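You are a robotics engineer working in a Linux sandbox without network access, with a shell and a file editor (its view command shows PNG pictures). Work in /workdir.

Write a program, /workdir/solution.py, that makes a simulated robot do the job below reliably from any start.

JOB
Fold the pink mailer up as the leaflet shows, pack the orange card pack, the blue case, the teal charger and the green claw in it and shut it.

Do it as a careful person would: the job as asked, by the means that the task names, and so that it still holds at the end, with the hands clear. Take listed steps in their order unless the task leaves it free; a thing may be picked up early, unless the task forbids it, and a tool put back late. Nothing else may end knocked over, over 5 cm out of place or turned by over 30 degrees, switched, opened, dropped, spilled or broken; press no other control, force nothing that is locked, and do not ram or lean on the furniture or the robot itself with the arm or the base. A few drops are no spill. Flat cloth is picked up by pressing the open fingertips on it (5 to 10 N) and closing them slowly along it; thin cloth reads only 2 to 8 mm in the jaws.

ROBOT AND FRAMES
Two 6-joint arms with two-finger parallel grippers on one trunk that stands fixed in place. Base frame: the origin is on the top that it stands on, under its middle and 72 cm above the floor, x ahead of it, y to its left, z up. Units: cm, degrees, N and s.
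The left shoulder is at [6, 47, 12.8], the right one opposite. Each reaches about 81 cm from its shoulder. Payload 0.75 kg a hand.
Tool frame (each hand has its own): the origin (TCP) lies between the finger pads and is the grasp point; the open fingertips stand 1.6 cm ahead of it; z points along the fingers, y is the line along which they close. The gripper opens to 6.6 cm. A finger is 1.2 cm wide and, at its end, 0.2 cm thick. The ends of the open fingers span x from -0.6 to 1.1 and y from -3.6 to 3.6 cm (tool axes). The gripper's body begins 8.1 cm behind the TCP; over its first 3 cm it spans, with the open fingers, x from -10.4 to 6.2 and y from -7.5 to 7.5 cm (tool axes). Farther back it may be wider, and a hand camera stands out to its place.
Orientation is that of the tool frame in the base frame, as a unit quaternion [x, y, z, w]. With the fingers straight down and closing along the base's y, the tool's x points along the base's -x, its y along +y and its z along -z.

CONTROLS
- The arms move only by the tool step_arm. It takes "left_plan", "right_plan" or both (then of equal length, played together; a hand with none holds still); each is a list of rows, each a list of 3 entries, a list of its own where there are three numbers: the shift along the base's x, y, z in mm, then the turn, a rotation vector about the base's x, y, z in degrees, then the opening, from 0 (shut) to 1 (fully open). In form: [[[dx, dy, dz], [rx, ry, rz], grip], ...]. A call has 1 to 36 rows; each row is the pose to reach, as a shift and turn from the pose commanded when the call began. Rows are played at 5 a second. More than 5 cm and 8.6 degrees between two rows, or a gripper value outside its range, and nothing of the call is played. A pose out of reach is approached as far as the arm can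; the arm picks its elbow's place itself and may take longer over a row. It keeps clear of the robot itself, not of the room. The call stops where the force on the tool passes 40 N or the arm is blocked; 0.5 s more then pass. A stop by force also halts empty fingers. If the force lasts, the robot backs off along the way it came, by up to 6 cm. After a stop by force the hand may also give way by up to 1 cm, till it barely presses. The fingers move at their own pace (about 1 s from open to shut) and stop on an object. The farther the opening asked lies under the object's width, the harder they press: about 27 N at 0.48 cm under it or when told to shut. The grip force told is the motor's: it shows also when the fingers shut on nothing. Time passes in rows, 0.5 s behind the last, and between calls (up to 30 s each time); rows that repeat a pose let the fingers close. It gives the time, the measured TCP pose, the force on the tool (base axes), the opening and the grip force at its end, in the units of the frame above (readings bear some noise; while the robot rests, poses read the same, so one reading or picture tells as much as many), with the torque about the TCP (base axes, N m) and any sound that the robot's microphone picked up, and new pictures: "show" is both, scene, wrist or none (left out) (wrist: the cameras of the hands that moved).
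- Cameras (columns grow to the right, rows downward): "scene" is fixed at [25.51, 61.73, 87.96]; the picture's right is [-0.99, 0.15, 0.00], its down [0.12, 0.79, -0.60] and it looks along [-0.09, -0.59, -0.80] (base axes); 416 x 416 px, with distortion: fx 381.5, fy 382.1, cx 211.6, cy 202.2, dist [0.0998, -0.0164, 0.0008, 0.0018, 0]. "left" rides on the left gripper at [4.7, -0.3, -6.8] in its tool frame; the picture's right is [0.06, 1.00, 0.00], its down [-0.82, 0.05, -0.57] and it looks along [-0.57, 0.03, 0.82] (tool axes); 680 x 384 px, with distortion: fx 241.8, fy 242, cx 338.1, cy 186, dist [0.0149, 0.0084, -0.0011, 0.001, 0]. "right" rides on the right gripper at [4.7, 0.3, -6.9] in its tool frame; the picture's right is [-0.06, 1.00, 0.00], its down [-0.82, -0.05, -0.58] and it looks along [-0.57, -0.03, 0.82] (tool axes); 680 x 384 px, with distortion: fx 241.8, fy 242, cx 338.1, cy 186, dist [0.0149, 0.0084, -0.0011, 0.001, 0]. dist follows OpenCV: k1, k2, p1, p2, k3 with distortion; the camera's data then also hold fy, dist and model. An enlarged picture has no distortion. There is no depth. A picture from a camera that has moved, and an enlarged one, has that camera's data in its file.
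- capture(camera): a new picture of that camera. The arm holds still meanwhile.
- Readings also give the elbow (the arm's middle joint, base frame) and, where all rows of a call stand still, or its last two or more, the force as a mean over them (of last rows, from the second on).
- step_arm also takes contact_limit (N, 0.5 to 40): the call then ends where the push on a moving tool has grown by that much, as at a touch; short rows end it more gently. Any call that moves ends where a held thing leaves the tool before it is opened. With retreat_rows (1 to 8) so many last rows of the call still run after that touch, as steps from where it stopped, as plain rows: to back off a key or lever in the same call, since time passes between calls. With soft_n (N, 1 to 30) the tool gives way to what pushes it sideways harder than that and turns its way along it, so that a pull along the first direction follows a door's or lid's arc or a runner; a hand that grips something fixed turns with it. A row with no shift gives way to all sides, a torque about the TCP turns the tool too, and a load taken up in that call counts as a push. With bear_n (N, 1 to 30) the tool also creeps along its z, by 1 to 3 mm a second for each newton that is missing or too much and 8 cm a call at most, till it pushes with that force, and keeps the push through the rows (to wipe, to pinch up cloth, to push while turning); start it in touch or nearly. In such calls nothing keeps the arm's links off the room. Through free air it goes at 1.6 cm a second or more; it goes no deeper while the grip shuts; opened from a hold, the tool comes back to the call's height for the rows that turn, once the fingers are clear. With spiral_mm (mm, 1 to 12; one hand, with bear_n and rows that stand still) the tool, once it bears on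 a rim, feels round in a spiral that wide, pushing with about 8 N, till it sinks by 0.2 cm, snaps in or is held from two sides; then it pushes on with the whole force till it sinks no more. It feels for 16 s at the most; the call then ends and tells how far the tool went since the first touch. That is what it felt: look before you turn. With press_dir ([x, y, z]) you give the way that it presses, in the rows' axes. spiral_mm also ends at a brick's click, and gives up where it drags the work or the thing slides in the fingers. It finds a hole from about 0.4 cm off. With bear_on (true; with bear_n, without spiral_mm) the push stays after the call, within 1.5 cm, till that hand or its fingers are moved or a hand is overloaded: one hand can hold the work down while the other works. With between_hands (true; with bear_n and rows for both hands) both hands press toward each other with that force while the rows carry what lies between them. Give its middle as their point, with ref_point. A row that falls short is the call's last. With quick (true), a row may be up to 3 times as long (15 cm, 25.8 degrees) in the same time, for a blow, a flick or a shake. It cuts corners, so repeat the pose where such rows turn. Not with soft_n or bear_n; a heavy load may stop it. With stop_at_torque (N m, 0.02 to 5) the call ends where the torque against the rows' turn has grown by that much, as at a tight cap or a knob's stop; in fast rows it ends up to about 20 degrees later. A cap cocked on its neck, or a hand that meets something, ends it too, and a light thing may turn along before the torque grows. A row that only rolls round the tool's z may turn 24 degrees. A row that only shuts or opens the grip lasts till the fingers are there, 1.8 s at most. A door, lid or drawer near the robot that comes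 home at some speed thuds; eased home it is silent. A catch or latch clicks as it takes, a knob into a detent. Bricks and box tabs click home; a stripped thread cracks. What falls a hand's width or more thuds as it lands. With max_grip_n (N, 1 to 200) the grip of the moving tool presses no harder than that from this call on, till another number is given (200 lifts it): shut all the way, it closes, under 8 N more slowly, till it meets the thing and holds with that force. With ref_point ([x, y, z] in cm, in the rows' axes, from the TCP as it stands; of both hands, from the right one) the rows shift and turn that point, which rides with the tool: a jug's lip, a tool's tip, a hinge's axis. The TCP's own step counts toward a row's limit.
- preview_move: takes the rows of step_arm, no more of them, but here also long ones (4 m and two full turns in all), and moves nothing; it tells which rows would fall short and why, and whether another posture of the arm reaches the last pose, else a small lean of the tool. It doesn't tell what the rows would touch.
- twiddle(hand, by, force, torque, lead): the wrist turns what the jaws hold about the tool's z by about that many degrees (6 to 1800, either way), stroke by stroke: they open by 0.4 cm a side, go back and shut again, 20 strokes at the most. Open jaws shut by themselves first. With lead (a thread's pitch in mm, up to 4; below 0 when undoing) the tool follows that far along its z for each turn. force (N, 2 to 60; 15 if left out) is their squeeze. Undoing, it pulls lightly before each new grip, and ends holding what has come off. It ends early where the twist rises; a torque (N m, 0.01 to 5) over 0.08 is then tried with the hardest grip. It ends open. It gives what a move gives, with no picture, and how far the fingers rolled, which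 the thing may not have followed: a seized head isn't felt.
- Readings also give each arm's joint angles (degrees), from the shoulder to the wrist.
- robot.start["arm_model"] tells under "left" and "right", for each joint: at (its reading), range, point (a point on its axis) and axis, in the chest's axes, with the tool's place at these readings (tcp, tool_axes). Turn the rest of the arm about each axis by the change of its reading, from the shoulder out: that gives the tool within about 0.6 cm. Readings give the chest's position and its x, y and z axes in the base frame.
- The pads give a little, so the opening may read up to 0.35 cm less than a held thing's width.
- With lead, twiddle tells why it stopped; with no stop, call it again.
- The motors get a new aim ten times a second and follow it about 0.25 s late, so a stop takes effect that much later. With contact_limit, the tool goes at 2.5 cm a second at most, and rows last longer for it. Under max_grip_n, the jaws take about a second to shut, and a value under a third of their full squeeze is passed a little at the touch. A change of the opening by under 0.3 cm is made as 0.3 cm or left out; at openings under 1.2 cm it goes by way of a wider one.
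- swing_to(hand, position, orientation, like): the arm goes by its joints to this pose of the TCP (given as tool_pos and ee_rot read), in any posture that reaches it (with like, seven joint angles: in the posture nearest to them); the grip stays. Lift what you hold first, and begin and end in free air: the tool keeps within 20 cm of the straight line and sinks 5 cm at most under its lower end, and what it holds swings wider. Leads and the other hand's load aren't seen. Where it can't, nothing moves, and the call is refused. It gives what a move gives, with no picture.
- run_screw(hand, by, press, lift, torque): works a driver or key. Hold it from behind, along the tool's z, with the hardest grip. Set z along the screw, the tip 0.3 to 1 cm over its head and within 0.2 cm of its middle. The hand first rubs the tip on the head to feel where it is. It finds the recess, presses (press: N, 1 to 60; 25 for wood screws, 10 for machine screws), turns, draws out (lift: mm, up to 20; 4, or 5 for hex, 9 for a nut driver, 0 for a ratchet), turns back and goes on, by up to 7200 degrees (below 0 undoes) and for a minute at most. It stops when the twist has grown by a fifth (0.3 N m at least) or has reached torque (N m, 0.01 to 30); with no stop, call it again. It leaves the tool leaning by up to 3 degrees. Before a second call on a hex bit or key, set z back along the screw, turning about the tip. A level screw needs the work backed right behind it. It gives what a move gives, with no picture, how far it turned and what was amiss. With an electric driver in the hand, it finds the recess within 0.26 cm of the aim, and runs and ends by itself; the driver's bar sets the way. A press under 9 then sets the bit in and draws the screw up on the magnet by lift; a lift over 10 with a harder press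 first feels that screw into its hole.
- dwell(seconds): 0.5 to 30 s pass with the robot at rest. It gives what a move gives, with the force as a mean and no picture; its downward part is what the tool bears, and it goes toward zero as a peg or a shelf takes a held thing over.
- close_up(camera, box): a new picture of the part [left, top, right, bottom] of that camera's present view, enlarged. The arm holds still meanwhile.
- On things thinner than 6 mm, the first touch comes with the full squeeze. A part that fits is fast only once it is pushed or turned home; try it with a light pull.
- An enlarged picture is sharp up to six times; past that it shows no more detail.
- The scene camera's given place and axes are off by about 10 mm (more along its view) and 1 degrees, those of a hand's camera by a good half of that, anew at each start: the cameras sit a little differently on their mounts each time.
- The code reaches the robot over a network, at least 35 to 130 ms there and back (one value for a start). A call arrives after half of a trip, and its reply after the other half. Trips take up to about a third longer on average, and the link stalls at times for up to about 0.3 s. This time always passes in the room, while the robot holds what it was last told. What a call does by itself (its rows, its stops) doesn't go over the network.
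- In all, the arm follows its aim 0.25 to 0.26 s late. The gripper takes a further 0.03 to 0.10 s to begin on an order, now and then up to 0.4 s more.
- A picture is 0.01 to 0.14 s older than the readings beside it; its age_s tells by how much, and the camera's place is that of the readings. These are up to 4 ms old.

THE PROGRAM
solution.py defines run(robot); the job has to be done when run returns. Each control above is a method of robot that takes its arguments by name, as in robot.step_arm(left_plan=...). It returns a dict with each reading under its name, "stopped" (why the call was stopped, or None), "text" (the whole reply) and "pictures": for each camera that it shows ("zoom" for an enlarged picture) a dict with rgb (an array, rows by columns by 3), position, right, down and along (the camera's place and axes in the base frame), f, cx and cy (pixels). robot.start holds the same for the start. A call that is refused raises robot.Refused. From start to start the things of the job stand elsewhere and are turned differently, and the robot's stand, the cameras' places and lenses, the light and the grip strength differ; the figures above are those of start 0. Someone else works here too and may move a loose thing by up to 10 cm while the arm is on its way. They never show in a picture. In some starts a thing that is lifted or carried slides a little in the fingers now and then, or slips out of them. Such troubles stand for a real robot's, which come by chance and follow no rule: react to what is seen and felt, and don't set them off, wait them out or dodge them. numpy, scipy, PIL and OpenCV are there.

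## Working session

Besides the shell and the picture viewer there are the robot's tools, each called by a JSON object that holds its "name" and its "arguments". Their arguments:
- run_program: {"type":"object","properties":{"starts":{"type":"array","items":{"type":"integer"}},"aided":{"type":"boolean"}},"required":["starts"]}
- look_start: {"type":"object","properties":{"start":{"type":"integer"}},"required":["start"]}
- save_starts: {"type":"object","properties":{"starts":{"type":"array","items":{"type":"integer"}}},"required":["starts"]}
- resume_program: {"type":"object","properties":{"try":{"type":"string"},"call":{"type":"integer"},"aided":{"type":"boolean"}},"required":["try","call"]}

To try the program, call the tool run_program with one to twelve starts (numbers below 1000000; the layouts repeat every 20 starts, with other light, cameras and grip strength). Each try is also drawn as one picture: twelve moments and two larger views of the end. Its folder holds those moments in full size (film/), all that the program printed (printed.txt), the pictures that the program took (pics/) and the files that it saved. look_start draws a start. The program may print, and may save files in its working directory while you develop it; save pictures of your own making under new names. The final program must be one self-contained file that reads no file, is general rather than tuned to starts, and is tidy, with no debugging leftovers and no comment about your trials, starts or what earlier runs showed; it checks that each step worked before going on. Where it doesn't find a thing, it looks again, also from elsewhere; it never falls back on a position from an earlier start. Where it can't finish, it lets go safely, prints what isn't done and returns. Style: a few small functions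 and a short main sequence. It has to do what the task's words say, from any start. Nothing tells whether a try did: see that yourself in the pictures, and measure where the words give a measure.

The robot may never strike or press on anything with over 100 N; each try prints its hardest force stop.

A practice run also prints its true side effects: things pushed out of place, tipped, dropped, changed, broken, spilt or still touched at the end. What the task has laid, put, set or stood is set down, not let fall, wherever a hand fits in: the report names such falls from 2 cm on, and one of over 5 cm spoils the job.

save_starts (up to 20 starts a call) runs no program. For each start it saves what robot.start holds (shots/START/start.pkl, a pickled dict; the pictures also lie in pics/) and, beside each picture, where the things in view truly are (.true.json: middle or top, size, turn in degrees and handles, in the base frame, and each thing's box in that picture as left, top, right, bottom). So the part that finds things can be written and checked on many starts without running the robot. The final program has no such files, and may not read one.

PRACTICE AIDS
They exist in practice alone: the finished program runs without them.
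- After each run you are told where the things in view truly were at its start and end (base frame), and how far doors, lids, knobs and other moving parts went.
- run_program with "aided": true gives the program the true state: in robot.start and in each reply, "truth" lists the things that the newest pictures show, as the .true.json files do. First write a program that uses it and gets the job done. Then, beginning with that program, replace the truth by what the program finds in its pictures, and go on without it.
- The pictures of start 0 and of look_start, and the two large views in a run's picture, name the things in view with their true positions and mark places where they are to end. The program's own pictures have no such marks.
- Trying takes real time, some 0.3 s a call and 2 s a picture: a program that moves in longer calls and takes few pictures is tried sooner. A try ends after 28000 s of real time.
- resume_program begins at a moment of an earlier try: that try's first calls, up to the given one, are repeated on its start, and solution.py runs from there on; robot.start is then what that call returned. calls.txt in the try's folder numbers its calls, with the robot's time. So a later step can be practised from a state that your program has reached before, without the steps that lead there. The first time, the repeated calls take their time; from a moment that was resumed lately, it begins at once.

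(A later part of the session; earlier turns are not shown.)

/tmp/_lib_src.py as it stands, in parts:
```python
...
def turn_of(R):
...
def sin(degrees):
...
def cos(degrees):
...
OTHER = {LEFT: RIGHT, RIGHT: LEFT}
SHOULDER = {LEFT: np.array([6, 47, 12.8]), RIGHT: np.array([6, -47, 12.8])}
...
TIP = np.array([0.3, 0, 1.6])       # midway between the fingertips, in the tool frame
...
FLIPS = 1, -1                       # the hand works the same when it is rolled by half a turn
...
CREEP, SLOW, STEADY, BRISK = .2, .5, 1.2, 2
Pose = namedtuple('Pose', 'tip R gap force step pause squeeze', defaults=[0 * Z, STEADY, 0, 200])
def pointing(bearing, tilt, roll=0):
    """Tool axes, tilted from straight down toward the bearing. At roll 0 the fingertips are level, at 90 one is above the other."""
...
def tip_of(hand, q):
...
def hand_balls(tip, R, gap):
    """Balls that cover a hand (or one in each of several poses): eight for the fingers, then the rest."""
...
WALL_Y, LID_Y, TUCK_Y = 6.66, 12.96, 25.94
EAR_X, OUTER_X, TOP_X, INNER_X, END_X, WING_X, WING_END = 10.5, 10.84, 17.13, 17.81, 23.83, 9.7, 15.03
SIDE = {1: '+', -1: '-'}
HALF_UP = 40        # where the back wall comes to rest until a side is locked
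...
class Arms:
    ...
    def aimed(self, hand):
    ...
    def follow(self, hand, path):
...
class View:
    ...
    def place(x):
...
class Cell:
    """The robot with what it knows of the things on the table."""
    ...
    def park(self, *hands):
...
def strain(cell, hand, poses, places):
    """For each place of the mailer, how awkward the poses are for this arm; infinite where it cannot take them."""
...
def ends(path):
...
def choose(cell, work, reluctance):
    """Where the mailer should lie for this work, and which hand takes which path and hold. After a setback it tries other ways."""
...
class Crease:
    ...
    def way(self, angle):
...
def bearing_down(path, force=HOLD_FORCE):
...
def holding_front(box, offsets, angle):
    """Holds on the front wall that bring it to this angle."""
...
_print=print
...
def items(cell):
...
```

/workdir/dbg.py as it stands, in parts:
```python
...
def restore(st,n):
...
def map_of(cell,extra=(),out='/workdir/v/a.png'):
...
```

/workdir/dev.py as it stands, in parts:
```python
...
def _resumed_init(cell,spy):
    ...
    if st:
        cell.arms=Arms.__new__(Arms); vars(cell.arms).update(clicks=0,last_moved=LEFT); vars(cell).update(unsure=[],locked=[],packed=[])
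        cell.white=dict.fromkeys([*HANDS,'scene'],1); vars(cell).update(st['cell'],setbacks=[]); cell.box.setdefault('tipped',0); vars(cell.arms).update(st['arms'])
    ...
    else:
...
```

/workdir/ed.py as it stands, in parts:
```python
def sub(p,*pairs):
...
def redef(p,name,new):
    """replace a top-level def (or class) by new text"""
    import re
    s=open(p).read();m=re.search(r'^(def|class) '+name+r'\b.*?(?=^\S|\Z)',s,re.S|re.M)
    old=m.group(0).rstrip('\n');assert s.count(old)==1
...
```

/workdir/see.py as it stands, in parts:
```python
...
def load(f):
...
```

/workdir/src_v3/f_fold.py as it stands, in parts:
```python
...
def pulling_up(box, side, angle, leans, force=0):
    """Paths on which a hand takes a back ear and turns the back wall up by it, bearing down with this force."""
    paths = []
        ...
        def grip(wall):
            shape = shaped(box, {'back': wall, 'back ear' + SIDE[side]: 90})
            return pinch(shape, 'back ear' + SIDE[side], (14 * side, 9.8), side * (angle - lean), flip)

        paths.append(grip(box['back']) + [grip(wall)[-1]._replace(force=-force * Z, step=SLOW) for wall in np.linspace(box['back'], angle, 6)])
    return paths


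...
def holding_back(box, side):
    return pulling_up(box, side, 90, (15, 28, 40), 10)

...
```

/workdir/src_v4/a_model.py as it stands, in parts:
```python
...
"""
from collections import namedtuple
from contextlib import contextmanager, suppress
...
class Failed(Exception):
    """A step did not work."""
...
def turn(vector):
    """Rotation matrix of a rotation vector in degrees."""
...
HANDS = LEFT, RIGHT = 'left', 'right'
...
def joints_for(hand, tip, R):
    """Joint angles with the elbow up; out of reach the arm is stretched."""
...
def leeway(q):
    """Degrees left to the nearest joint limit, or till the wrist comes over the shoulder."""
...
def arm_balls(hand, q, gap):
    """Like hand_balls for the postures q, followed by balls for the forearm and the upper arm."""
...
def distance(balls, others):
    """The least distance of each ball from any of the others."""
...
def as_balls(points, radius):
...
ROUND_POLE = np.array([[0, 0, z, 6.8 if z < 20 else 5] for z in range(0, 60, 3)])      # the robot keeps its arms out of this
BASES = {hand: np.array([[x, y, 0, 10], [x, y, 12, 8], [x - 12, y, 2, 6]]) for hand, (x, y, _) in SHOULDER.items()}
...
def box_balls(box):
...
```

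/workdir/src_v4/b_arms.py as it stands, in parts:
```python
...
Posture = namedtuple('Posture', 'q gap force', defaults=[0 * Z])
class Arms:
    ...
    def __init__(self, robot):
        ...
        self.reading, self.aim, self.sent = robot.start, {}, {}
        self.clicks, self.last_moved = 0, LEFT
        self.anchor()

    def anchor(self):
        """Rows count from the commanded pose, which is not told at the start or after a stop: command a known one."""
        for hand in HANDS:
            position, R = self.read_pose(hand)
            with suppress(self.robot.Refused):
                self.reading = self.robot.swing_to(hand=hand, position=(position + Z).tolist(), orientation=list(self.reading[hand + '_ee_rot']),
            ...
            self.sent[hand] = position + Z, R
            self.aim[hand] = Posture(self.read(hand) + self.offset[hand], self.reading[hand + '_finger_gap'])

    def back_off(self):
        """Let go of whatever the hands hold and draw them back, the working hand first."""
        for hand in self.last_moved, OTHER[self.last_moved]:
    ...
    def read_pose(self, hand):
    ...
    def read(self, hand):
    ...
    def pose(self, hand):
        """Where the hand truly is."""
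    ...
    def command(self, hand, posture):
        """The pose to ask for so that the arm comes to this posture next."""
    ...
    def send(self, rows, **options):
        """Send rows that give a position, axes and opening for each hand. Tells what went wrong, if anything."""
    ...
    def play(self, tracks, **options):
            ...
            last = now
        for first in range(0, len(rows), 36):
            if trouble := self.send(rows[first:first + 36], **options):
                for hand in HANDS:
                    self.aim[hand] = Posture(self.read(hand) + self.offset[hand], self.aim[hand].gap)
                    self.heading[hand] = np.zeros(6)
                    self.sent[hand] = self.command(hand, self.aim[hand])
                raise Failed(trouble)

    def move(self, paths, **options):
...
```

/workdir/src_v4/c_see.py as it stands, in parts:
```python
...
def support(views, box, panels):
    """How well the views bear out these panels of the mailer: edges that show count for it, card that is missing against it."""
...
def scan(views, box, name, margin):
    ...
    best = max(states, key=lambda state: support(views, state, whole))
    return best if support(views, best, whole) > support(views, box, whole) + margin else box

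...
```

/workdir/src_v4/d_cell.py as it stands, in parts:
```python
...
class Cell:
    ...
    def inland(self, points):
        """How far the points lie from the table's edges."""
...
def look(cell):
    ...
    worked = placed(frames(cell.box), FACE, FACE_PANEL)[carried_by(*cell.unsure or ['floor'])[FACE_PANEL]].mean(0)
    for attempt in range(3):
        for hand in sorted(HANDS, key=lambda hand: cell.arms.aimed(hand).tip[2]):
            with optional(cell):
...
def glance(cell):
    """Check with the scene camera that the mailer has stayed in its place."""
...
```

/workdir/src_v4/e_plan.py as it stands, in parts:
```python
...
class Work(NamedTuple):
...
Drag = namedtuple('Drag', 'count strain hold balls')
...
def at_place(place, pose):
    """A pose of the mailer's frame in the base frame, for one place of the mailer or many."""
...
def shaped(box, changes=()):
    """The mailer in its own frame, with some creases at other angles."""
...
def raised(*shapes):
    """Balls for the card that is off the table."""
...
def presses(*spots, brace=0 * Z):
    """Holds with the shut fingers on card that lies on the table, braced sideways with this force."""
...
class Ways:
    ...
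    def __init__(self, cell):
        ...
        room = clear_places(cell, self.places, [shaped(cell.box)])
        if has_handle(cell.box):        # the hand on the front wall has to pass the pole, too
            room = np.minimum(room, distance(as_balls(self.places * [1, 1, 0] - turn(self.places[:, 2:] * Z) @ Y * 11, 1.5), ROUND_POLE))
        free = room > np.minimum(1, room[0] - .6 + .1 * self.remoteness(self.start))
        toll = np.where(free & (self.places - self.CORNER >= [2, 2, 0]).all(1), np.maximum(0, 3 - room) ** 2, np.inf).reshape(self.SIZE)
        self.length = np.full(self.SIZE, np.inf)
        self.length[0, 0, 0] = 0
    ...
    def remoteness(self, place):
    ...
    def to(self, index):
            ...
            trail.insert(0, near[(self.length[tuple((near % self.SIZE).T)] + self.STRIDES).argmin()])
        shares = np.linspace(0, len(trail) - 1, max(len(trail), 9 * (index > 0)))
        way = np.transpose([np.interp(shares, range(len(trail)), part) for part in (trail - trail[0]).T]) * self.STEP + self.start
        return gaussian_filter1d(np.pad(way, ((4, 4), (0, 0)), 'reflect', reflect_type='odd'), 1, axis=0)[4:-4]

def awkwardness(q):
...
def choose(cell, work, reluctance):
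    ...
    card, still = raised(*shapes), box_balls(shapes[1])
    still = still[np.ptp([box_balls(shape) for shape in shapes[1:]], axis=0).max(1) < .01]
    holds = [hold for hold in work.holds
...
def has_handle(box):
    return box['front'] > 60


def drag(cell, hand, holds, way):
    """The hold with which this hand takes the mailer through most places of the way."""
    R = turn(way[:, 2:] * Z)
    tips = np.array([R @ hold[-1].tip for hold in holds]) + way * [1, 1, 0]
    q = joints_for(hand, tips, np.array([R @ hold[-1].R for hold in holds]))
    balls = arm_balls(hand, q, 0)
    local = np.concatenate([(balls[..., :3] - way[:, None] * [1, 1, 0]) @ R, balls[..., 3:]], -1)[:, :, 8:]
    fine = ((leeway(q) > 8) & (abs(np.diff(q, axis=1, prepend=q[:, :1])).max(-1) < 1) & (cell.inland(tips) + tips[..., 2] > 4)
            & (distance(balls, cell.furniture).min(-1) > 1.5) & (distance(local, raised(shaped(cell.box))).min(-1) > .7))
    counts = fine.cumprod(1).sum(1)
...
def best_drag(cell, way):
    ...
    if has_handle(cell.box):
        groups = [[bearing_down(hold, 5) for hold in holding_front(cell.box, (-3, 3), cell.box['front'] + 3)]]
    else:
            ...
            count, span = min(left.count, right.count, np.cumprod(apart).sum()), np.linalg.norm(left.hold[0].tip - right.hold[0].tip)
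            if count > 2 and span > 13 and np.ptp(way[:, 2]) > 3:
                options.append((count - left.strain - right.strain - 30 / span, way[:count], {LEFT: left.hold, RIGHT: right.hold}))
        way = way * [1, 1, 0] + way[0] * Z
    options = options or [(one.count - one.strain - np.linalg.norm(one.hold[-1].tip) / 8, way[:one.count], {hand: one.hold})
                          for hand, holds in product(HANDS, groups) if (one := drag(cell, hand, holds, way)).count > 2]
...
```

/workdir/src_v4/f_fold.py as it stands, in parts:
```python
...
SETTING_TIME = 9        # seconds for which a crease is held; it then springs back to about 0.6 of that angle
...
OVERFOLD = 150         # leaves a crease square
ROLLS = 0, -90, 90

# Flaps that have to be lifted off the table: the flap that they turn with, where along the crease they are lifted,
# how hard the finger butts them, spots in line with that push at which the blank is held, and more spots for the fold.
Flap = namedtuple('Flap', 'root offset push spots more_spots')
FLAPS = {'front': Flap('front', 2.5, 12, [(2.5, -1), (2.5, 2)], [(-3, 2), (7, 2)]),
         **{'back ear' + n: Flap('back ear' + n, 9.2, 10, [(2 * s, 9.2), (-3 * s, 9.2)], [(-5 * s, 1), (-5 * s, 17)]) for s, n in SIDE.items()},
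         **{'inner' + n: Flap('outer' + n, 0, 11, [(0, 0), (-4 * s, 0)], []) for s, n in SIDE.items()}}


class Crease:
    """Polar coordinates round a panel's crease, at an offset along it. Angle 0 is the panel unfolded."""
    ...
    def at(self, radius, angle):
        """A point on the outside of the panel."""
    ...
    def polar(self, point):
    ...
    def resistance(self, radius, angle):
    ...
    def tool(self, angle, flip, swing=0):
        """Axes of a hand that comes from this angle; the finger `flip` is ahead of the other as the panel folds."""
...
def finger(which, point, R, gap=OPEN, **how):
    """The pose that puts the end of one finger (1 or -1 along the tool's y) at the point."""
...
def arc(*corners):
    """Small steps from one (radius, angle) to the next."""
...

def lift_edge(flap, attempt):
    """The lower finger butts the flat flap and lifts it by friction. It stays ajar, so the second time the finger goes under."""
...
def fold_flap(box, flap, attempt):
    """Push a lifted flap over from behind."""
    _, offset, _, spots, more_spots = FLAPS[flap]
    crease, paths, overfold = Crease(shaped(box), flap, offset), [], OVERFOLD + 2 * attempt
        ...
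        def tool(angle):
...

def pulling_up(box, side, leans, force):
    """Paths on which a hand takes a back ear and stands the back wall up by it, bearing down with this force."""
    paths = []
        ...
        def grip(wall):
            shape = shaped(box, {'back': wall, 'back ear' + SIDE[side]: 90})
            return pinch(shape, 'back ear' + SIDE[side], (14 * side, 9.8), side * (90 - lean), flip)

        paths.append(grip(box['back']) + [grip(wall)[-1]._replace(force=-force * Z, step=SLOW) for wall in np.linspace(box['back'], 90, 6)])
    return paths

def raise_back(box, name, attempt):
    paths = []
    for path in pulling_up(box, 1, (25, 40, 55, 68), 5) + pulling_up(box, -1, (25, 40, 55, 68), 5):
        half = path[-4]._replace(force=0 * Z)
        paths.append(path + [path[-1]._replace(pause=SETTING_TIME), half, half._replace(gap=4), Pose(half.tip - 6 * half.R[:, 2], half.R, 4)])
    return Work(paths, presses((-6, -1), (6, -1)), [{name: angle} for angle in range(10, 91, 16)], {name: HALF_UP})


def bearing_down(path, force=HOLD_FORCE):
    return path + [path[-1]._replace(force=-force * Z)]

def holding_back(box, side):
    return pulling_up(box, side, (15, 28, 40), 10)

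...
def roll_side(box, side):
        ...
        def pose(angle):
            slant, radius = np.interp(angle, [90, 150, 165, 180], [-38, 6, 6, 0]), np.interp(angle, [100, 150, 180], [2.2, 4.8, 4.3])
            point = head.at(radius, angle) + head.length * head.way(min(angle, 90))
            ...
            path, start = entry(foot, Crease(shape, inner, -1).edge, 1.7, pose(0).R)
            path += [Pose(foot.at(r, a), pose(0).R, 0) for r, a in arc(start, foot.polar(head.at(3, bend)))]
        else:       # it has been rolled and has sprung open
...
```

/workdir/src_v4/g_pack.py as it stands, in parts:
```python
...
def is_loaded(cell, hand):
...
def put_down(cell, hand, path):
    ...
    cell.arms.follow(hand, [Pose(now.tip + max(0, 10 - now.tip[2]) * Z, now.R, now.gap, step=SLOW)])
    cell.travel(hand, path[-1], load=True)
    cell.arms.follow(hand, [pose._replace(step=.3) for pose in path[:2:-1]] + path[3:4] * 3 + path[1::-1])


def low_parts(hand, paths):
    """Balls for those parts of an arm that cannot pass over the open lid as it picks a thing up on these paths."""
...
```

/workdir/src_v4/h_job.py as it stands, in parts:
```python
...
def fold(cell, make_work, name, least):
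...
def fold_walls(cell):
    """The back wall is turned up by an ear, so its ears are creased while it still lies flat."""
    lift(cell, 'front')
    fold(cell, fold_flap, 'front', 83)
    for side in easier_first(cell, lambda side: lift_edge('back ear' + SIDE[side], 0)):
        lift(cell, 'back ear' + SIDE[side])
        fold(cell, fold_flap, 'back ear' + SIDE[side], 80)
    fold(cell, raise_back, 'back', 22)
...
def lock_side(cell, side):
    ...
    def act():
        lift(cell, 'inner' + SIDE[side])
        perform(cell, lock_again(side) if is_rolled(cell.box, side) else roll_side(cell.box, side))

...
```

```bash
cd /workdir; python3 - <<'E'
from ed import *
sub('src/b_arms.py',
("""        self.clicks, self.last_moved = 0, LEFT
        self.anchor()""","""        self.clicks, self.last_moved, self.adrift = 0, LEFT, True
        self.anchor()"""),
("""        for hand in HANDS:
            position, R = self.read_pose(hand)
            with suppress""","""        for hand in HANDS * self.adrift:
            position, R = self.read_pose(hand)
            with suppress"""),
("""self.reading[hand + '_finger_gap'])

    def back_off""","""self.reading[hand + '_finger_gap'])
        self.adrift = False

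    def back_off"""),
("""        for first in range(0, len(rows), 36):
            if trouble := self.send(rows[first:first + 36], **options):
                for hand in HANDS:
                    self.aim[hand] = Posture(self.read(hand) + self.offset[hand], self.aim[hand].gap)
                    self.heading[hand] = np.zeros(6)
                    self.sent[hand] = self.command(hand, self.aim[hand])
                raise Failed(trouble)
""","""        while rows:
            trouble = self.send(rows[:36], **options)
            rows = rows[self.get_over(trouble, tracks) if trouble else 36:]

    def get_over(self, trouble, moving):
        \"\"\"After a stop both arms rest where they are. Card that shifts in the fingers is no reason to give up: tell the rows done.\"\"\"
        aims, resting = dict(self.aim), {hand: (*self.sent[hand], self.aim[hand].gap) for hand in HANDS if hand not in moving}
        for hand in HANDS:
            self.aim[hand] = Posture(self.read(hand) + self.offset[hand], self.aim[hand].gap)
            self.heading[hand] = np.zeros(6)
            self.sent[hand] = self.command(hand, self.aim[hand])
        self.adrift = True
        if not (stop := re.search(r'row (\\d+).*left the tool', trouble)):
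            raise Failed(trouble)
        self.aim = aims
        if resting and (trouble := self.send([resting])):
            self.get_over(trouble, HANDS)
        return int(stop[1])
"""))
sub('src/a_model.py',("from collections import namedtuple","import re\nfrom collections import namedtuple"))
sub('src/d_cell.py',("""    for attempt in range(3):
        for hand in sorted""","""    cell.arms.anchor()
    for attempt in range(3):
        for hand in sorted"""))
sub('src/g_pack.py',("""load=True)
        glance(cell)
""","""load=True)
        glance(cell)
        if not is_loaded(cell, hand):
            raise Failed(f'the {name} has slipped out')
"""))
sub('src/e_plan.py',
("""        if has_handle(cell.box):        # the hand on the front wall has to pass the pole, too
            room = np.minimum(room, distance(as_balls(self.places * [1, 1, 0] - turn(self.places[:, 2:] * Z) @ Y * 11, 1.5), ROUND_POLE))
        free = room > np.minimum(1, room[0] - .6 + .1 * self.remoteness(self.start))
        toll = np.where(free & (self.places - self.CORNER >= [2, 2, 0]).all(1), np.maximum(0, 3 - room) ** 2, np.inf).reshape(self.SIZE)
""","""        free = (room > np.minimum(1, room[0] - .6 + .1 * self.remoteness(self.start))) & (self.places - self.CORNER >= [2, 2, 0]).all(1)
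        self.stuck = free & has_handle(cell.box)        # where no hand gets at the front wall
        for hold, hand in product(handles(cell.box) * has_handle(cell.box), HANDS):
            self.stuck[self.stuck] = ~holdable(cell, hand, hold, self.places[self.stuck], 1)[0]
        toll = np.where(free, np.maximum(0, 3 - room) ** 2 + 60 * self.stuck, np.inf).reshape(self.SIZE)
"""),
("max(len(trail), 9 * (index > 0)))","max(2 * len(trail) - 1, 9 * (index > 0)))"),
("reflect_type='odd'), 1, axis=0)[4:-4]","reflect_type='odd'), 2, axis=0, truncate=2)[4:-4]"),
("np.ptp([box_balls(shape) for shape in shapes[1:]], axis=0)","np.ptp([box_balls(shaped(shape)) for shape in shapes[1:]], axis=0)"),
("    return box['front'] > 60\n","""    return bool(box['front'] > 60)


def handles(box):
    return [bearing_down(hold, 5) for hold in holding_front(box, (-3, 3, -6, 6), box['front'] + 3)]


def holdable(cell, hand, hold, places, margin=0):
    \"\"\"For each place of the mailer, whether the hand can keep this hold there, and its posture.\"\"\"
    q = joints_for(hand, *(pose := at_place(places, hold[-1]))[:2])
    fine = (leeway(q) > 6 + 6 * margin) & ((cell.inland(pose.tip) > 3.5) | (hold[0].gap > 0))
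    if fine.any():
        balls, places = arm_balls(hand, q[fine], 0), places[fine]
        local = np.dstack([(balls[..., :3] - places[:, None] * [1, 1, 0]) @ turn(places[:, 2:] * Z), balls[..., 3]])
        fine[fine] = np.c_[distance(balls, cell.furniture) - 1.5 - margin, distance(balls[:, :19], BASES[hand]) - margin,
                           distance(local[:, 8:], raised(shaped(cell.box))) - .6].min(1) > 0
    return fine, q
"""),
("groups = [[bearing_down(hold, 5) for hold in holding_front(cell.box, (-3, 3), cell.box['front'] + 3)]]","groups = [handles(cell.box)]"),
("if count > 2 and span > 13","if count > 3 and span > 13"),
("options.append((count - left.strain","options.append((count / 2 - left.strain"),
("[(one.count - one.strain -","[(one.count / 2 - one.strain -"),
)
redef('src/e_plan.py','drag','''def drag(cell, hand, holds, way):
    """The hold with which this hand takes the mailer through most places of the way."""
    options = []
    for hold in holds:
        fine, q = holdable(cell, hand, hold, way)
        effort = (awkwardness(q) * fine.cumprod()).max() + 1 + hold[-1].R[2, 2] + abs(hold[-1].tip[0]) / 20
        options.append(Drag(fine.cumprod().sum(), effort, hold, q))
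    return max(options, key=lambda option: option.count / 2 - option.strain)
''')
E
grep -n "balls" src/e_plan.py | grep -i "drag\|left.balls"
```

```text
18:Drag = namedtuple('Drag', 'count strain hold balls')
244:            apart = [distance(a, b).min() > 2 for a, b in zip(left.balls, right.balls)]
```

```bash
cd /workdir; python3 - <<'E'
from ed import *
sub('src/e_plan.py',
(" + abs(hold[-1].tip[0]) / 20",""),
("""        options.append(Drag(fine.cumprod().sum(), effort, hold, q))
    return max(options, key=lambda option: option.count / 2 - option.strain)
""","""        options.append((fine.cumprod().sum(), effort, hold, q))
    *best, q = max(options, key=lambda option: option[0] / 2 - option[1])
    return Drag(*best, arm_balls(hand, q, 0))
"""))
sub('src/f_fold.py',
("""# Flaps that have to be lifted off the table: the flap that they turn with, where along the crease they are lifted,
# how hard the finger butts them, spots in line with that push at which the blank is held, and more spots for the fold.
Flap = namedtuple('Flap', 'root offset push spots more_spots')
FLAPS = {'front': Flap('front', 2.5, 12, [(2.5, -1), (2.5, 2)], [(-3, 2), (7, 2)]),
         **{'back ear' + n: Flap('back ear' + n, 9.2, 10, [(2 * s, 9.2), (-3 * s, 9.2)], [(-5 * s, 1), (-5 * s, 17)]) for s, n in SIDE.items()},
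         **{'inner' + n: Flap('outer' + n, 0, 11, [(0, 0), (-4 * s, 0)], []) for s, n in SIDE.items()}}
""","""# Flaps that have to be pried off the table: where along the crease, how hard the finger butts them,
# spots in line with that push at which the blank is held, and more spots for the fold.
Flap = namedtuple('Flap', 'offset push spots more_spots')
FLAPS = {'front': Flap(2.5, 12, [(2.5, -1), (2.5, 2)], [(-3, 2), (7, 2)]),
         **{'back ear' + n: Flap(9.2, 10, [(2 * s, 9.2), (-3 * s, 9.2)], [(-5 * s, 1), (-5 * s, 17)]) for s, n in SIDE.items()}}
"""),
("    _, offset, _, spots, more_spots = FLAPS[flap]","    offset, _, spots, more_spots = FLAPS[flap]"),
("np.interp(angle, [100, 150, 180], [2.2, 4.8, 4.3])","np.interp(angle, [25, 55, 100, 150, 180], [1.6, 2.2, 2.2, 4.8, 4.3])"),
("foot.polar(head.at(3, bend))","foot.polar(head.at(2.4, bend))"),
("def pulling_up(box, side, leans, force):","def pulling_up(box, side, angle, leans, force):"),
("stands the back wall up by it","turns the back wall up by it"),
("side * (90 - lean), flip)","side * (angle - lean), flip)"),
("np.linspace(box['back'], 90, 6)","np.linspace(box['back'], angle, 6)"),
("pulling_up(box, side, (15, 28, 40), 10)","pulling_up(box, side, 90, (15, 28, 40), 10)"),
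)
redef('src/f_fold.py','lift_edge','''def pry_up(box, flap, attempt):
    """The lower finger butts the flat flap and lifts it by friction. It stays ajar, so the second time the finger goes under."""
    offset, push, spots, _ = FLAPS[flap]
    crease, paths, push = Crease(shaped(box, {flap: 0}), flap, offset), [], push + 1.5 * min(attempt, 3)
    edge, out, length = crease.edge, crease.out, crease.length
    for flip, steep in product(FLIPS, (42, 49, 56)):
        R = crease.tool(steep, flip)
        corner = .18 * cos(steep) * Z

        def butt(depth, force):
            return ([finger(-flip, edge + 1.6 * out + 3 * Z, R), finger(-flip, edge + .7 * out + .7 * Z, R)]
                    + [finger(-flip, edge + corner + ahead * out, R, force=-down * Z - inward * out, step=CREEP)
                       for ahead, down, inward in ((.5, 4, 0), (-.15, 4, 4), (-depth, 4, force), (-depth, 1, force), (-depth, 1, force))])

        path = butt(.15, push)
        path += [finger(-flip, crease.at(length - .15, a) + corner, R, step=.25,
                        force=crease.resistance(6, a) * min(1, a / 14) - push * crease.way(a)) for a in (4, 14, 28, 26, 26, 26)]
        path += [finger(-flip, crease.at(length + 1, 26), R)] + butt(.8, 5)
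        paths.append(path + raising(crease, length - 1.2, -flip, R))
    return Work(paths, presses(*spots, brace=3.5 * out), [{flap: 30}, {flap: 60}], {flap: 23},
                drawbacks=[0, .05, .5] * 2)        # a steep finger tends to slip off


def raising(crease, radius, which, R):
    """Poses in which a finger that is under a flap turns it half up and leaves it."""
    return ([finger(which, crease.at(r, a) + .1 * Z, R, force=crease.resistance(r, a)) for r, a in arc((radius, 0), (radius, 100 / radius), (radius, 58))]
            + [finger(which, crease.at(crease.length + 2.5, 58 - 150 / crease.length), R)])


def tip_and_lift(arms, hand, path):
    """The hand that holds the front wall tips the mailer over its back edge while the other's finger goes under the side."""
    down = arms.aimed(OTHER[hand])
    backward = down.R[:, 1] * np.sign(down.R[:, 1] @ (path[0].tip - down.tip))
    edge, tipping = (down.tip + 2 * WALL_Y * backward) * [1, 1, 0], turn(TIPPED * np.cross(Z, backward))
    level = down._replace(force=0 * Z, step=SLOW)
    arms.follow(OTHER[hand], [level, level._replace(tip=edge + tipping @ (down.tip - edge), R=tipping @ down.R)])
    arms.follow(hand, path[:2])
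    arms.follow(OTHER[hand], [level, down])
    arms.follow(hand, path[2:])


def lift_side(box, name, attempt):
    crease, paths = Crease(shaped(box), name, -4), []
    crease.length = END_X - OUTER_X
    for flip, steep in product(FLIPS, (42, 49, 56)):
        R = crease.tool(steep, flip)
        path = [finger(-flip, crease.at(crease.length + out, 0) + up * Z, R, step=SLOW) for out, up in ((2, 4), (1.2, .5), (-1.4, .5))]
        paths.append(path + raising(crease, crease.length - 1.9, -flip, R))
    return Work(paths, [bearing_down(hold, 9) for hold in holding_front(box, (-3, 3), 90)],
                [{'tipped': TIPPED}, {name: 30}, {name: 60}], {name: 17}, drawbacks=[0, .05, .2] * 2)
''')
redef('src/f_fold.py','raise_back','''def raise_back(box, name, attempt):
    """The higher the wall comes to rest, the less the lid's weight can tip the mailer."""
    paths, drawbacks = [], []
    for side, angle in product(SIDE, (90, 80)):
        for path in pulling_up(box, side, angle, (12, 25, 40, 55), 5):
            half = path[-4]._replace(force=0 * Z)
            paths.append(path + [path[-1]._replace(pause=SETTING_TIME), half, half._replace(gap=4), Pose(half.tip - 6 * half.R[:, 2], half.R, 4)])
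            drawbacks.append((90 - angle) / 25)
    return Work(paths, presses((-6, -1), (6, -1)), [{name: angle} for angle in range(10, 91, 16)], {name: HALF_UP}, drawbacks=drawbacks)
''')
sub('src/f_fold.py',("ROLLS = 0, -90, 90\n","TIPPED = 13             # tipped over its back edge by this much, the mailer has its sides off the table\nROLLS = 0, -90, 90\n"))
redef('src/h_job.py','lift','')
sub('src/h_job.py',
("    lift(cell, 'front')\n","    fold(cell, pry_up, 'front', 16)\n"),
("lift_edge('back ear' + SIDE[side], 0)","pry_up(cell.box, 'back ear' + SIDE[side], 0)"),
("        lift(cell, 'back ear' + SIDE[side])\n","        fold(cell, pry_up, 'back ear' + SIDE[side], 16)\n"),
("        lift(cell, 'inner' + SIDE[side])\n","        fold(cell, lift_side, 'outer' + SIDE[side], 10)\n"),
)
sub('src/c_see.py',
("    return best if support(views, best, whole) > support(views, box, whole) + margin else box",
 "    gain = support(views, best, whole) - support(views, box, whole)\n    return best if gain > margin and support(views, best, panels) > margin - 15 else box"))
E
cat src/h_job.py | sed -n 18,32p; cat simrun.py; grep -n "def \|^class" simlib.py; ./fk.sh 4 5
```

```text
        raise Failed(f'{step} did not work')


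def fold(cell, make_work, name, least):
    see_to(cell, f'folding the {name}', lambda: cell.box[name] > least, lambda: perform(cell, make_work(cell.box, name, len(cell.setbacks))))


def easier_first(cell, make_work):
    """The two sides, beginning with the one whose work is easier from where the mailer lies."""
    return sorted(SIDE, key=lambda side: difficulty(cell, make_work(side)))


def fold_walls(cell):
    """The back wall is turned up by an ear, so its ears are creased while it still lies flat."""
    fold(cell, pry_up, 'front', 16)
"""python3 simrun.py start ["python statements"]"""
exec(open('/workdir/lib.py').read());exec(open('/workdir/simlib.py').read());exec(open('/workdir/blind.py').read())
STATE='';SIM=True
def stage(place,n,**more):
    b=flat_box(*place)
    for d in [dict(front=88),{'back ear+':88,'back ear-':88},dict(back=37),{'front ear+':88,'front ear-':88},{'outer+':90,'top+':90,'inner+':90,'back':88},{'outer-':90,'top-':90,'inner-':90},dict(packed=True),{'wing+':90,'wing-':90},dict(tuck=60)][:n]: b.update(d)
    return b|{k.replace('P','+').replace('M','-').replace('_',' '):v for k,v in more.items()}
exec(' '.join(sys.argv[2:]))
sim=Sim(int(sys.argv[1]),globals().get('BOX'));os.chdir('/workdir/sim');t=time.time()
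if globals().get('REC'): sim.record(*REC)
run(sim);_print(*SPY.notes,'sim %.0f s in %.0f s'%(sim.d.time,time.time()-t),sep='\n')
if sim.film: tile([sim.film[int(i)] for i in np.unique(np.linspace(0,len(sim.film)-1,globals().get('FRAMES',15)).round())],5)
3:def _v(a): return ' '.join('%.6g'%x for x in np.ravel(a))
6:class Sim:
9:    def __init__(s,start,box=None):
13:        def mesh(name,pts,extra): meshes.append(f'<mesh name="{name}" vertex="{_v(np.array(pts)/100)}"/>');return f'<geom name="{name}" type="mesh" mesh="{name}" {extra}/>'
14:        def cube(name,lo,hi,extra): lo,hi=np.minimum(lo,hi),np.maximum(lo,hi);return f'<geom name="{name}" type="box" pos="{_v((lo+hi)/200)}" size="{_v((hi-lo)/200)}" {extra}/>'
15:        def panel(n):
28:        def arm(h):
56:    def ik(s,h,p,R):
60:    def creases(s):
70:    def advance(s,goal,T):
87:    def truth(s):
92:    def reply(s,stopped=None):
97:    def step_arm(s,**kw):
104:    def swing_to(s,hand,position,orientation,like): return s.step_arm(**{hand+'_plan':[[10*(position-s.cmd[hand][0]),turn_of(Rotation.from_quat(orientation).as_matrix()@s.cmd[hand][1].T),s.grip[hand]]]})
105:    def dwell(s,seconds): s.advance(s.d.ctrl[:12].copy(),seconds);return s.reply()
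106:    def render(s,at,az,el,size,n=260):
113:    def record(s,every,*view): s.shoot=[0,every,np.array(view[0],float),*view[1:]] if every else None
4 (17 -26 48) fr:[17 -22 78]r0.2 fr:r0.6 be+:[17 -22 68]l0.0 be+:l0.0 be-:[23 -8 128]r0.1 be-:r0.0 ba:[11 -14 238][11 -15 238]r1.2 fe-:[9 -13 228]l0.0 fe+:[25 -15 478][23 -15 473][23 -15 473]l0.0 laso: o+:[27 -13 483]l0.7[25 -13 473]l1.5 laso: o-:r0.0[21 -11 473]r0.3 ocpr:[17 1 473]l0.0 bcl:l0.0 mra:l0.0 tce:l0.0{r 36 10 tilt32}l0.0 mra:l0.0 gcr:l0.0{r 38 8 tilt32}l0.0 w+:[21 -11 423]l0.3 w-:[17 5 493]r0.7 tu:[29 -17 403]r0.2 li:r0.0 | 498 calls 1559 s, cpu 148
5 (18 -19 64) fr:r0.4 fr:r0.4 be+:l0.2 be+:[18 -23 64]l0.0 be-:[24 -9 134]r0.1 be-:r0.0 ba:[12 -15 234][12 -16 239]r1.4 fe-:[8 -12 229]l0.1 fe+:[24 -16 469][24 -15 474][25 -15 479]l0.0 laso: o+:l0.8[27 -15 479]l1.7 laso: o-:r0.2[23 -11 479]r0.3 ocpr:[17 1 479]l0.0 bcl:l0.0 mra:l0.0 tce:l0.0{r 36 9 tilt32}l0.0 mra:l0.0 gcr:l0.0{r 36 9 tilt32}l0.0 w+:[19 -11 419]l0.4 w-:[17 3 489]r1.1 tu:[29 -19 399]r0.2 li:r0.0 | 469 calls 1416 s, cpu 136
```

```bash
cd /workdir; python3 - <<'E'
from ed import *
sub('src/f_fold.py',("{name: 17}, drawbacks=[0, .05, .2] * 2)","{name: 17}, drawbacks=[0, .05, .2] * 2, stroke=tip_and_lift)"))
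E
cat >> dbg.py <<'E'
def qs(cell,hand,path,place): return np.degrees([joints_for(hand,*at_place(place,p)[:2]) for p in path])
def breakdown(cell,work,n=8):
    """best candidates by region, with what blocks them"""
    global arms_room
    old=arms_room;seen={}
    def spy(cell,place,worker,path,hold,card):
        key=worker,round(place[2]/40)
        if key not in seen and len(seen)<n:
            r=list(old(cell,place,worker,path,hold,card));seen[key]=1;o=''
            for h,p in (worker,path),(OTHER[worker],ends(hold)):
                if p: q=qs(cell,h,p,place);k=awkwardness(np.radians(q)).argmax();o+=' %s %.1f %s'%(h[0],strain(cell,h,p,place[None])[0],q[k].round().astype(int))
            _print(place.round(),'p',[i for i,q in enumerate(work.paths) if q is path],o,np.round(r,1))
        return old(cell,place,worker,path,hold,card)
    arms_room=spy
    try:
        p=choose(cell,work,.4);_print('plan %.2f'%p.cost,p.way[-1]);seen.clear();list(spy(cell,p.way[-1],*p[2:],raised(shaped(cell.box))))
    except Failed as f: _print(f)
    arms_room=old
E
cat > /tmp/a.py <<'E'
exec(open('/workdir/dbg.py').read())
N={l.split('== ')[1].split(' t')[0]+l.split(' the ')[-1].split(' t')[0]:int(l.split()[0]) for l in open('sim/f4/notes.txt') if '==' in l}
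c=restore(4,N['foldingback']);breakdown(c,raise_back(c.box,'back',0))
c=restore(4,N['foldingouter+'])
for s in SIDE: breakdown(c,roll_side(c.box|{'outer'+SIDE[s]:15},s))
for s in SIDE: breakdown(c,lift_side(c.box,'outer'+SIDE[s],0))
map_of(c,[c.box|dict(x=28,y=-9,yaw=114),c.box|dict(x=16,y=-13,yaw=-114,back=0)])
E
python3 /tmp/a.py | sed 's/  */ /g; s/\. / /g'
```

```text
[ 11 -14 -112.] p [5] r 0.5 [ 56 -15 140 16 58 -111] l 0.0 [ -85 36 63 6 72 -124] [ 6.4 9.2 12.8 2.6 37.8 -0.6 4.1 9.5 3.8]
plan 1.78 [ 11.2 -14 238 ]
[ 11 -14 238.] p [5] r 0.9 [ 40 -12 145 34 63 -129] l 0.0 [ -83 37 63 4 72 -112] [ 4.3 7.3 11.8 13.4 37.6 1.4 5.5 13.2 3.8]
[ 23 -13 163.] p [2] l 0.0 [-116 33 93 55 52 -52] r 0.0 [ 34 -11 128 19 47 -50] [33 -8.4 -4.9 9.6 17.4 6.9 12.2 -0 3.8]
[ 23 -15 113.] p [5] l 1.3 [ -68 4 146 -117 20 12] r 0.2 [ 58 -24 137 -7 59 38] [12 1.7 3.3 6.7 10 11.6 20.2 5.4 3.2]
plan 1.66 [ 23.08 -15.24 473 ]
[ 23 -15 473.] p [5] l 1.3 [ -68 4 146 -117 20 12] r 0.2 [ 58 -24 137 -7 59 38] [12 1.7 3.3 12.8 10 11.6 20.2 8 3.2]
[ 25 -5 133.] p [0] r 0.0 [ 15 38 81 32 82 -39] l 0.2 [ -86 36 59 8 91 -129] [29.2 9.1 10.1 -0.4 28.7 -1.5 1 5.6 3.5]
[ 9 -11 -137.] p [5] l 0.1 [-76 20 102 -19 29 -9] r 0.3 [ 82 -25 137 9 61 -55] [25.4 -1.8 -3.2 9.5 9.6 1.8 6.9 6.9 3.2]
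[ 23 -5 143.] p [0] r 0.0 [ 20 46 66 30 90 -39] l 1.0 [ -88 43 46 6 99 -140] [30 9 9.1 -0.6 27.5 -3.4 -0.7 4.6 3.5]
plan 1.82 [ 25.08 -13.24 473 ]
[ 25 -13 473.] p [2] r 0.0 [ -1 29 102 25 86 -25] l 1.2 [ -85 44 44 10 95 -108] [20.7 9 14.6 10 35.7 1.5 4 12.6 3.2]
[ 31 -13 143.] p [0] l 0.0 [-97 11 121 69 44 -22] r 0.0 [ 50 29 72 0 80 -93] [23 -6.1 3.4 17.7 32.8 8.4 5.2 8.2 6.4]
[ 29 -13 133.] p [0] l 0.1 [-88 13 128 92 29 -33] r 0.0 [ 51 26 78 0 78 -82] [18.3 -1.9 6.6 18.1 31.1 9.1 6.5 6.7 6.4]
plan 1.30 [ 27.08 -13.24 483 ]
[ 27 -13 483.] p [2] l 0.5 [-79 6 130 47 17 25] r 0.0 [ 50 21 85 0 75 107] [19.7 1.4 6.4 26.4 29.2 10.2 8.2 8 9.8]
[ 23 -15 113.] p [0] r 0.0 [ -5 15 115 42 81 -47] l 0.1 [-69 43 60 1 57 -2] [17.7 26.5 24 9.2 42.1 7.7 10.3 13.1 11.5]
plan 0.23 [ 23.08 -15.24 473 ]
[ 23 -15 473.] p [0] r 0.0 [ -5 15 115 42 81 -47] l 0.1 [-69 43 60 1 57 -2] [17.7 26.5 24 9.2 42.1 7.7 10.3 15.8 11.5]
```

View /workdir/v/a.png

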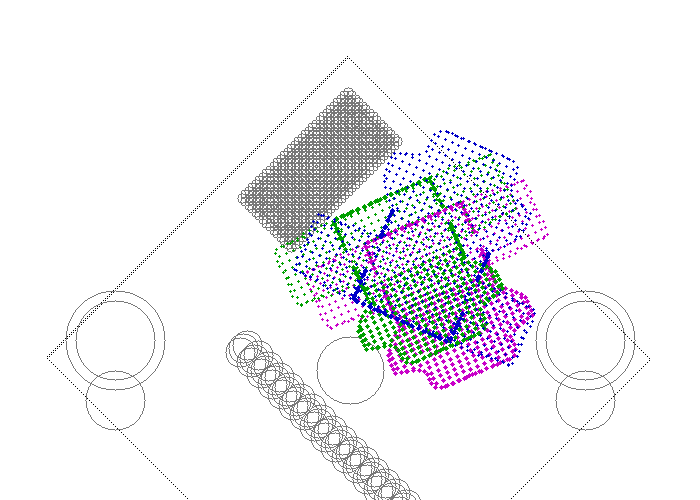

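```bash
cd /workdir; sed -i 's/vars(cell.arms).update(clicks=0,last_moved=LEFT)/vars(cell.arms).update(clicks=0,last_moved=LEFT,adrift=False)/' dev.py; (timeout 900 python3 simrun.py 3 'BOX=stage((23,-12,230),4);UNTIL="pack"' > /tmp/sim.txt 2>&1 &)
cat > e11.py <<'E'
def _job(robot):
    cell=Cell(robot);cell.park(RIGHT,LEFT);A=cell.arms;rng=np.random.default_rng(0);out=[]
    while len(out)<260:
        a=rng.uniform(0,95);R=pointing(a+180+rng.uniform(-110,110),rng.uniform(0,70),rng.choice([0,180,90,-90]));z=rng.uniform(3,14)
        tips=np.array([SHOULDER[RIGHT]*[1,1,0]+[r*cos(a),r*sin(a),z] for r in np.arange(26,9,-.7)])
        q=joints_for(RIGHT,tips,np.array([R]*len(tips)));good=(leeway(q)>0).cumprod().sum()
        if good<12 or hand_balls(tips[0],R,4)[:,2].min()<2: continue
        rows=[[(10*(t-R@TIP-A.sent[RIGHT][0])).tolist(),turn_of(R@A.sent[RIGHT][1].T).tolist(),.6] for t in tips[:good]]
        try: text=robot.r.preview_move(right_plan=rows)['text']
        except robot.Refused as e: text='refused '+str(e)
        out.append((q[:good],text))
    pickle.dump(out,open('probe.pkl','wb'))
E
python3 build.py e11.py
```

```text
(no output)
```

{"name": "run_program", "arguments": {"starts": [65], "aided": true}}

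```text
start 65: the program ran to its end; ended at 22 s after 264 calls; force stops 0; side effects: none; picture: runs/045_start65/film.png
truly, at the start (base frame, cm): pink mailer middle [17.8, -19.4, 0.2], turned 64.0 degrees; orange card pack middle [32.4, 13.5, 1.6], turned 47.0 degrees; pink mailer inside top [17.5, -19.2, 0.3], turned 64.0 degrees; blue case middle [38.6, 7.4, 1.6], turned 37.0 degrees; teal charger middle [48.5, -3.4, 1.7], turned 123.0 degrees; green claw middle [42.9, 1.5, 2.4], turned 51.0 degrees; small work board middle [40.2, 5.1, 0.3], turned 43.0 degrees; pink mailer right inner wall middle [26.8, -0.5, 0.2], turned to 0.0 degrees (shut 90.0, open 0.0); pink mailer right wall top middle [25.4, -3.6, 0.2], turned to 0.0 degrees (shut 90.0, open 0.0); pink mailer right front ear middle [32.4, -11.4, 0.2], turned to -0.0 degrees (shut 90.0, open 0.0); pink mailer front wall middle [26.7, -23.6, 0.2], turned to 0.0 degrees (shut 90.0, open 0.0); pink mailer right outer wall middle [23.9, -6.8, 0.2], turned to 0.0 degrees (shut 90.0, open 0.0); pink mailer right back ear middle [14.9, -3.1, 0.2], turned to 0.0 degrees (shut 90.0, open 0.0); pink mailer left front ear middle [20.8, -35.7, 0.2], turned to -0.0 degrees (shut 90.0, open 0.0); pink mailer back wall middle [9.0, -15.2, 0.2], turned to -0.0 degrees (shut 90.0, open 0.0); pink mailer left outer wall middle [11.8, -32.0, 0.2], turned to 0.0 degrees (shut 90.0, open 0.0)
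truly, at the end (base frame, cm): pink mailer middle [17.8, -19.4, 0.2], turned 64.0 degrees; orange card pack middle [32.4, 13.5, 1.6], turned 47.0 degrees; pink mailer inside top [17.5, -19.2, 0.3], turned 64.0 degrees; blue case middle [38.6, 7.4, 1.6], turned 37.0 degrees; teal charger middle [48.5, -3.4, 1.7], turned 123.0 degrees; green claw middle [42.9, 1.5, 2.4], turned 51.0 degrees; pink mailer left front ear middle [20.8, -35.7, 0.2], turned to -0.0 degrees (shut 90.0, open 0.0); pink mailer front wall middle [26.7, -23.6, 0.2], turned to 0.0 degrees (shut 90.0, open 0.0); pink mailer left wall top middle [10.3, -35.2, 0.2], turned to 0.0 degrees (shut 90.0, open 0.0); pink mailer left inner wall middle [8.8, -38.3, 0.2], turned to 0.0 degrees (shut 90.0, open 0.0); pink mailer left outer wall middle [11.8, -32.0, 0.2], turned to 0.0 degrees (shut 90.0, open 0.0); pink mailer left back ear middle [3.3, -27.4, 0.2], turned to 0.0 degrees (shut 90.0, open 0.0); pink mailer right front ear middle [32.4, -11.4, 0.2], turned to -0.0 degrees (shut 90.0, open 0.0)
truly, parts that move: pink mailer right inner wall turns from 90 (shut) to 0 (open) degrees: 0 at the start, 0 to 0 on the way, 0 at the end; pink mailer right wall top turns from 90 (shut) to 0 (open) degrees: 0 at the start, 0 to 0 on the way, 0 at the end; pink mailer right front ear turns from 90 (shut) to 0 (open) degrees: -0 at the start, -0 to -0 on the way, -0 at the end; pink mailer front wall turns from 90 (shut) to 0 (open) degrees: 0 at the start, 0 to 0 on the way, 0 at the end; pink mailer right outer wall turns from 90 (shut) to 0 (open) degrees: 0 at the start, 0 to 0 on the way, 0 at the end; pink mailer right back ear turns from 90 (shut) to 0 (open) degrees: 0 at the start, 0 to 0 on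 the way, 0 at the end; pink mailer left front ear turns from 90 (shut) to 0 (open) degrees: -0 at the start, -0 to -0 on the way, -0 at the end; pink mailer back wall turns from 90 (shut) to 0 (open) degrees: -0 at the start, -0 to -0 on the way, -0 at the end
```

```bash
cd /workdir; cat > /tmp/a.py <<'E'
exec(open('/workdir/lib.py').read())
P=pickle.load(open('runs/045_start65/probe.pkl','rb'))
_print([t for q,t in P if 'body' in t][0][:400]);_print(sum('body' in t for q,t in P),len(P))
rows=[]
for q,t in P:
    m=re.search(r"row (\d+): the arm would meet the robot's body",t)
    if m:
        k=int(m[1])-1;tip,R=tip_of(RIGHT,q[k]);b=arm_balls(RIGHT,q[k],4)[:19];d=distance(b,BASES[RIGHT]);rows.append([k,*(tip-R@TIP-SHOULDER[RIGHT]*[1,1,0]),d.min(),d.argmin(),(b[:,2]-b[:,3]).min(),*np.degrees(q[k])])
rows=np.array(rows);np.set_printoptions(precision=0,linewidth=200);_print(np.percentile(rows[:,4],[0,10,25,50,75,90,100]));_print(rows[np.argsort(-rows[:,4])][:14].round().astype(int))
E
python3 /tmp/a.py; cat /tmp/sim.txt | cut -c1-150
```

```text
right hand would fall short: row 15, 16, 17 (row 15: the arm would meet the robot's body; short by 0.8 cm and 0.0 degrees; no clear posture reaches the last pose from here)
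159 260
[-3. -2. -0.  1.  2.  3.  4.]
[[  18   13    5    9    4    5    8    3   -7  136   13   88   16]
 [  19   12    7    9    4   13    7   39  -19  141   -5   81  -10]
 [  18   12    8    5    4    4    2   43   14  129   -7   93   85]
 [  15   15    4    6    4    2    0   55   13  139  -32   90  -16]
 [  19    9   11    8    4    4    7   40   -1  135    8   89    8]
 [  15   13    9    6    4    5    4    0   -1  143   28   79   24]
 [  21   13    2    8    4    4    5    7    4  133    0   95    0]
 [  17   10   11    6    4    3    4   34  -14  143   10   74  -71]
 [  16   14    5    8    3    7    7   59    2  139  -28   91  159]
 [  19   13    1    7    3    6    4  -16   -1  138   13   87  103]
 [  18   13    5    6    3    0    4   34   -6  139   -8   81 -100]
 [  17   12    9    5    3    0    3   42   -1  137   -4   79  -95]
 [  19    8   11    5    3    4    2   64   15  130   -8   94   85]
 [  17    8   12    7    3    3    6   86   -9  142  -21   81  -24]]
4 survey 24 -13 -130 e -0.0 0.0 0 ti31(31) fr89(89) ba32(32) fe+88(88) be+88(88) fe-88(88) be-88(88)
4 == locking a side t4
4 == folding the outer- t4
8   look 24 -13 -127 e 0.0 0.0 0
8   plan 0.20 l p [3] h [11]
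19   look 24 -13 -127 e 0.0 0.0 0 o-22(22)
19   plan 0.27 l p [5] h [3]
31   look 24 -13 -128 e 0.0 0.0 0 ba84(84) o-90(90) t-90(90) i-90(90)
31 == locking a side t87
31 == folding the outer+ t87
31   slide 20 -13 -278
31   way 31 1.9 r
39   look 20 -13 -277 e 0.0 0.0 0
39   plan 0.00 l p [3] h [0]
50   look 20 -13 -276 e 0.0 0.0 0 o+21(21)
50   slide 18 -7 -306
50   way 9 5.3 r
58   look 18 -7 -306 e 0.0 0.0 0
58   plan 0.26 l p [3] h [116]
70   look 18 -7 -306 e 0.0 0.0 0 o+90(90) t+90(90) i+90(90)
sim 216 s in 48 s
```

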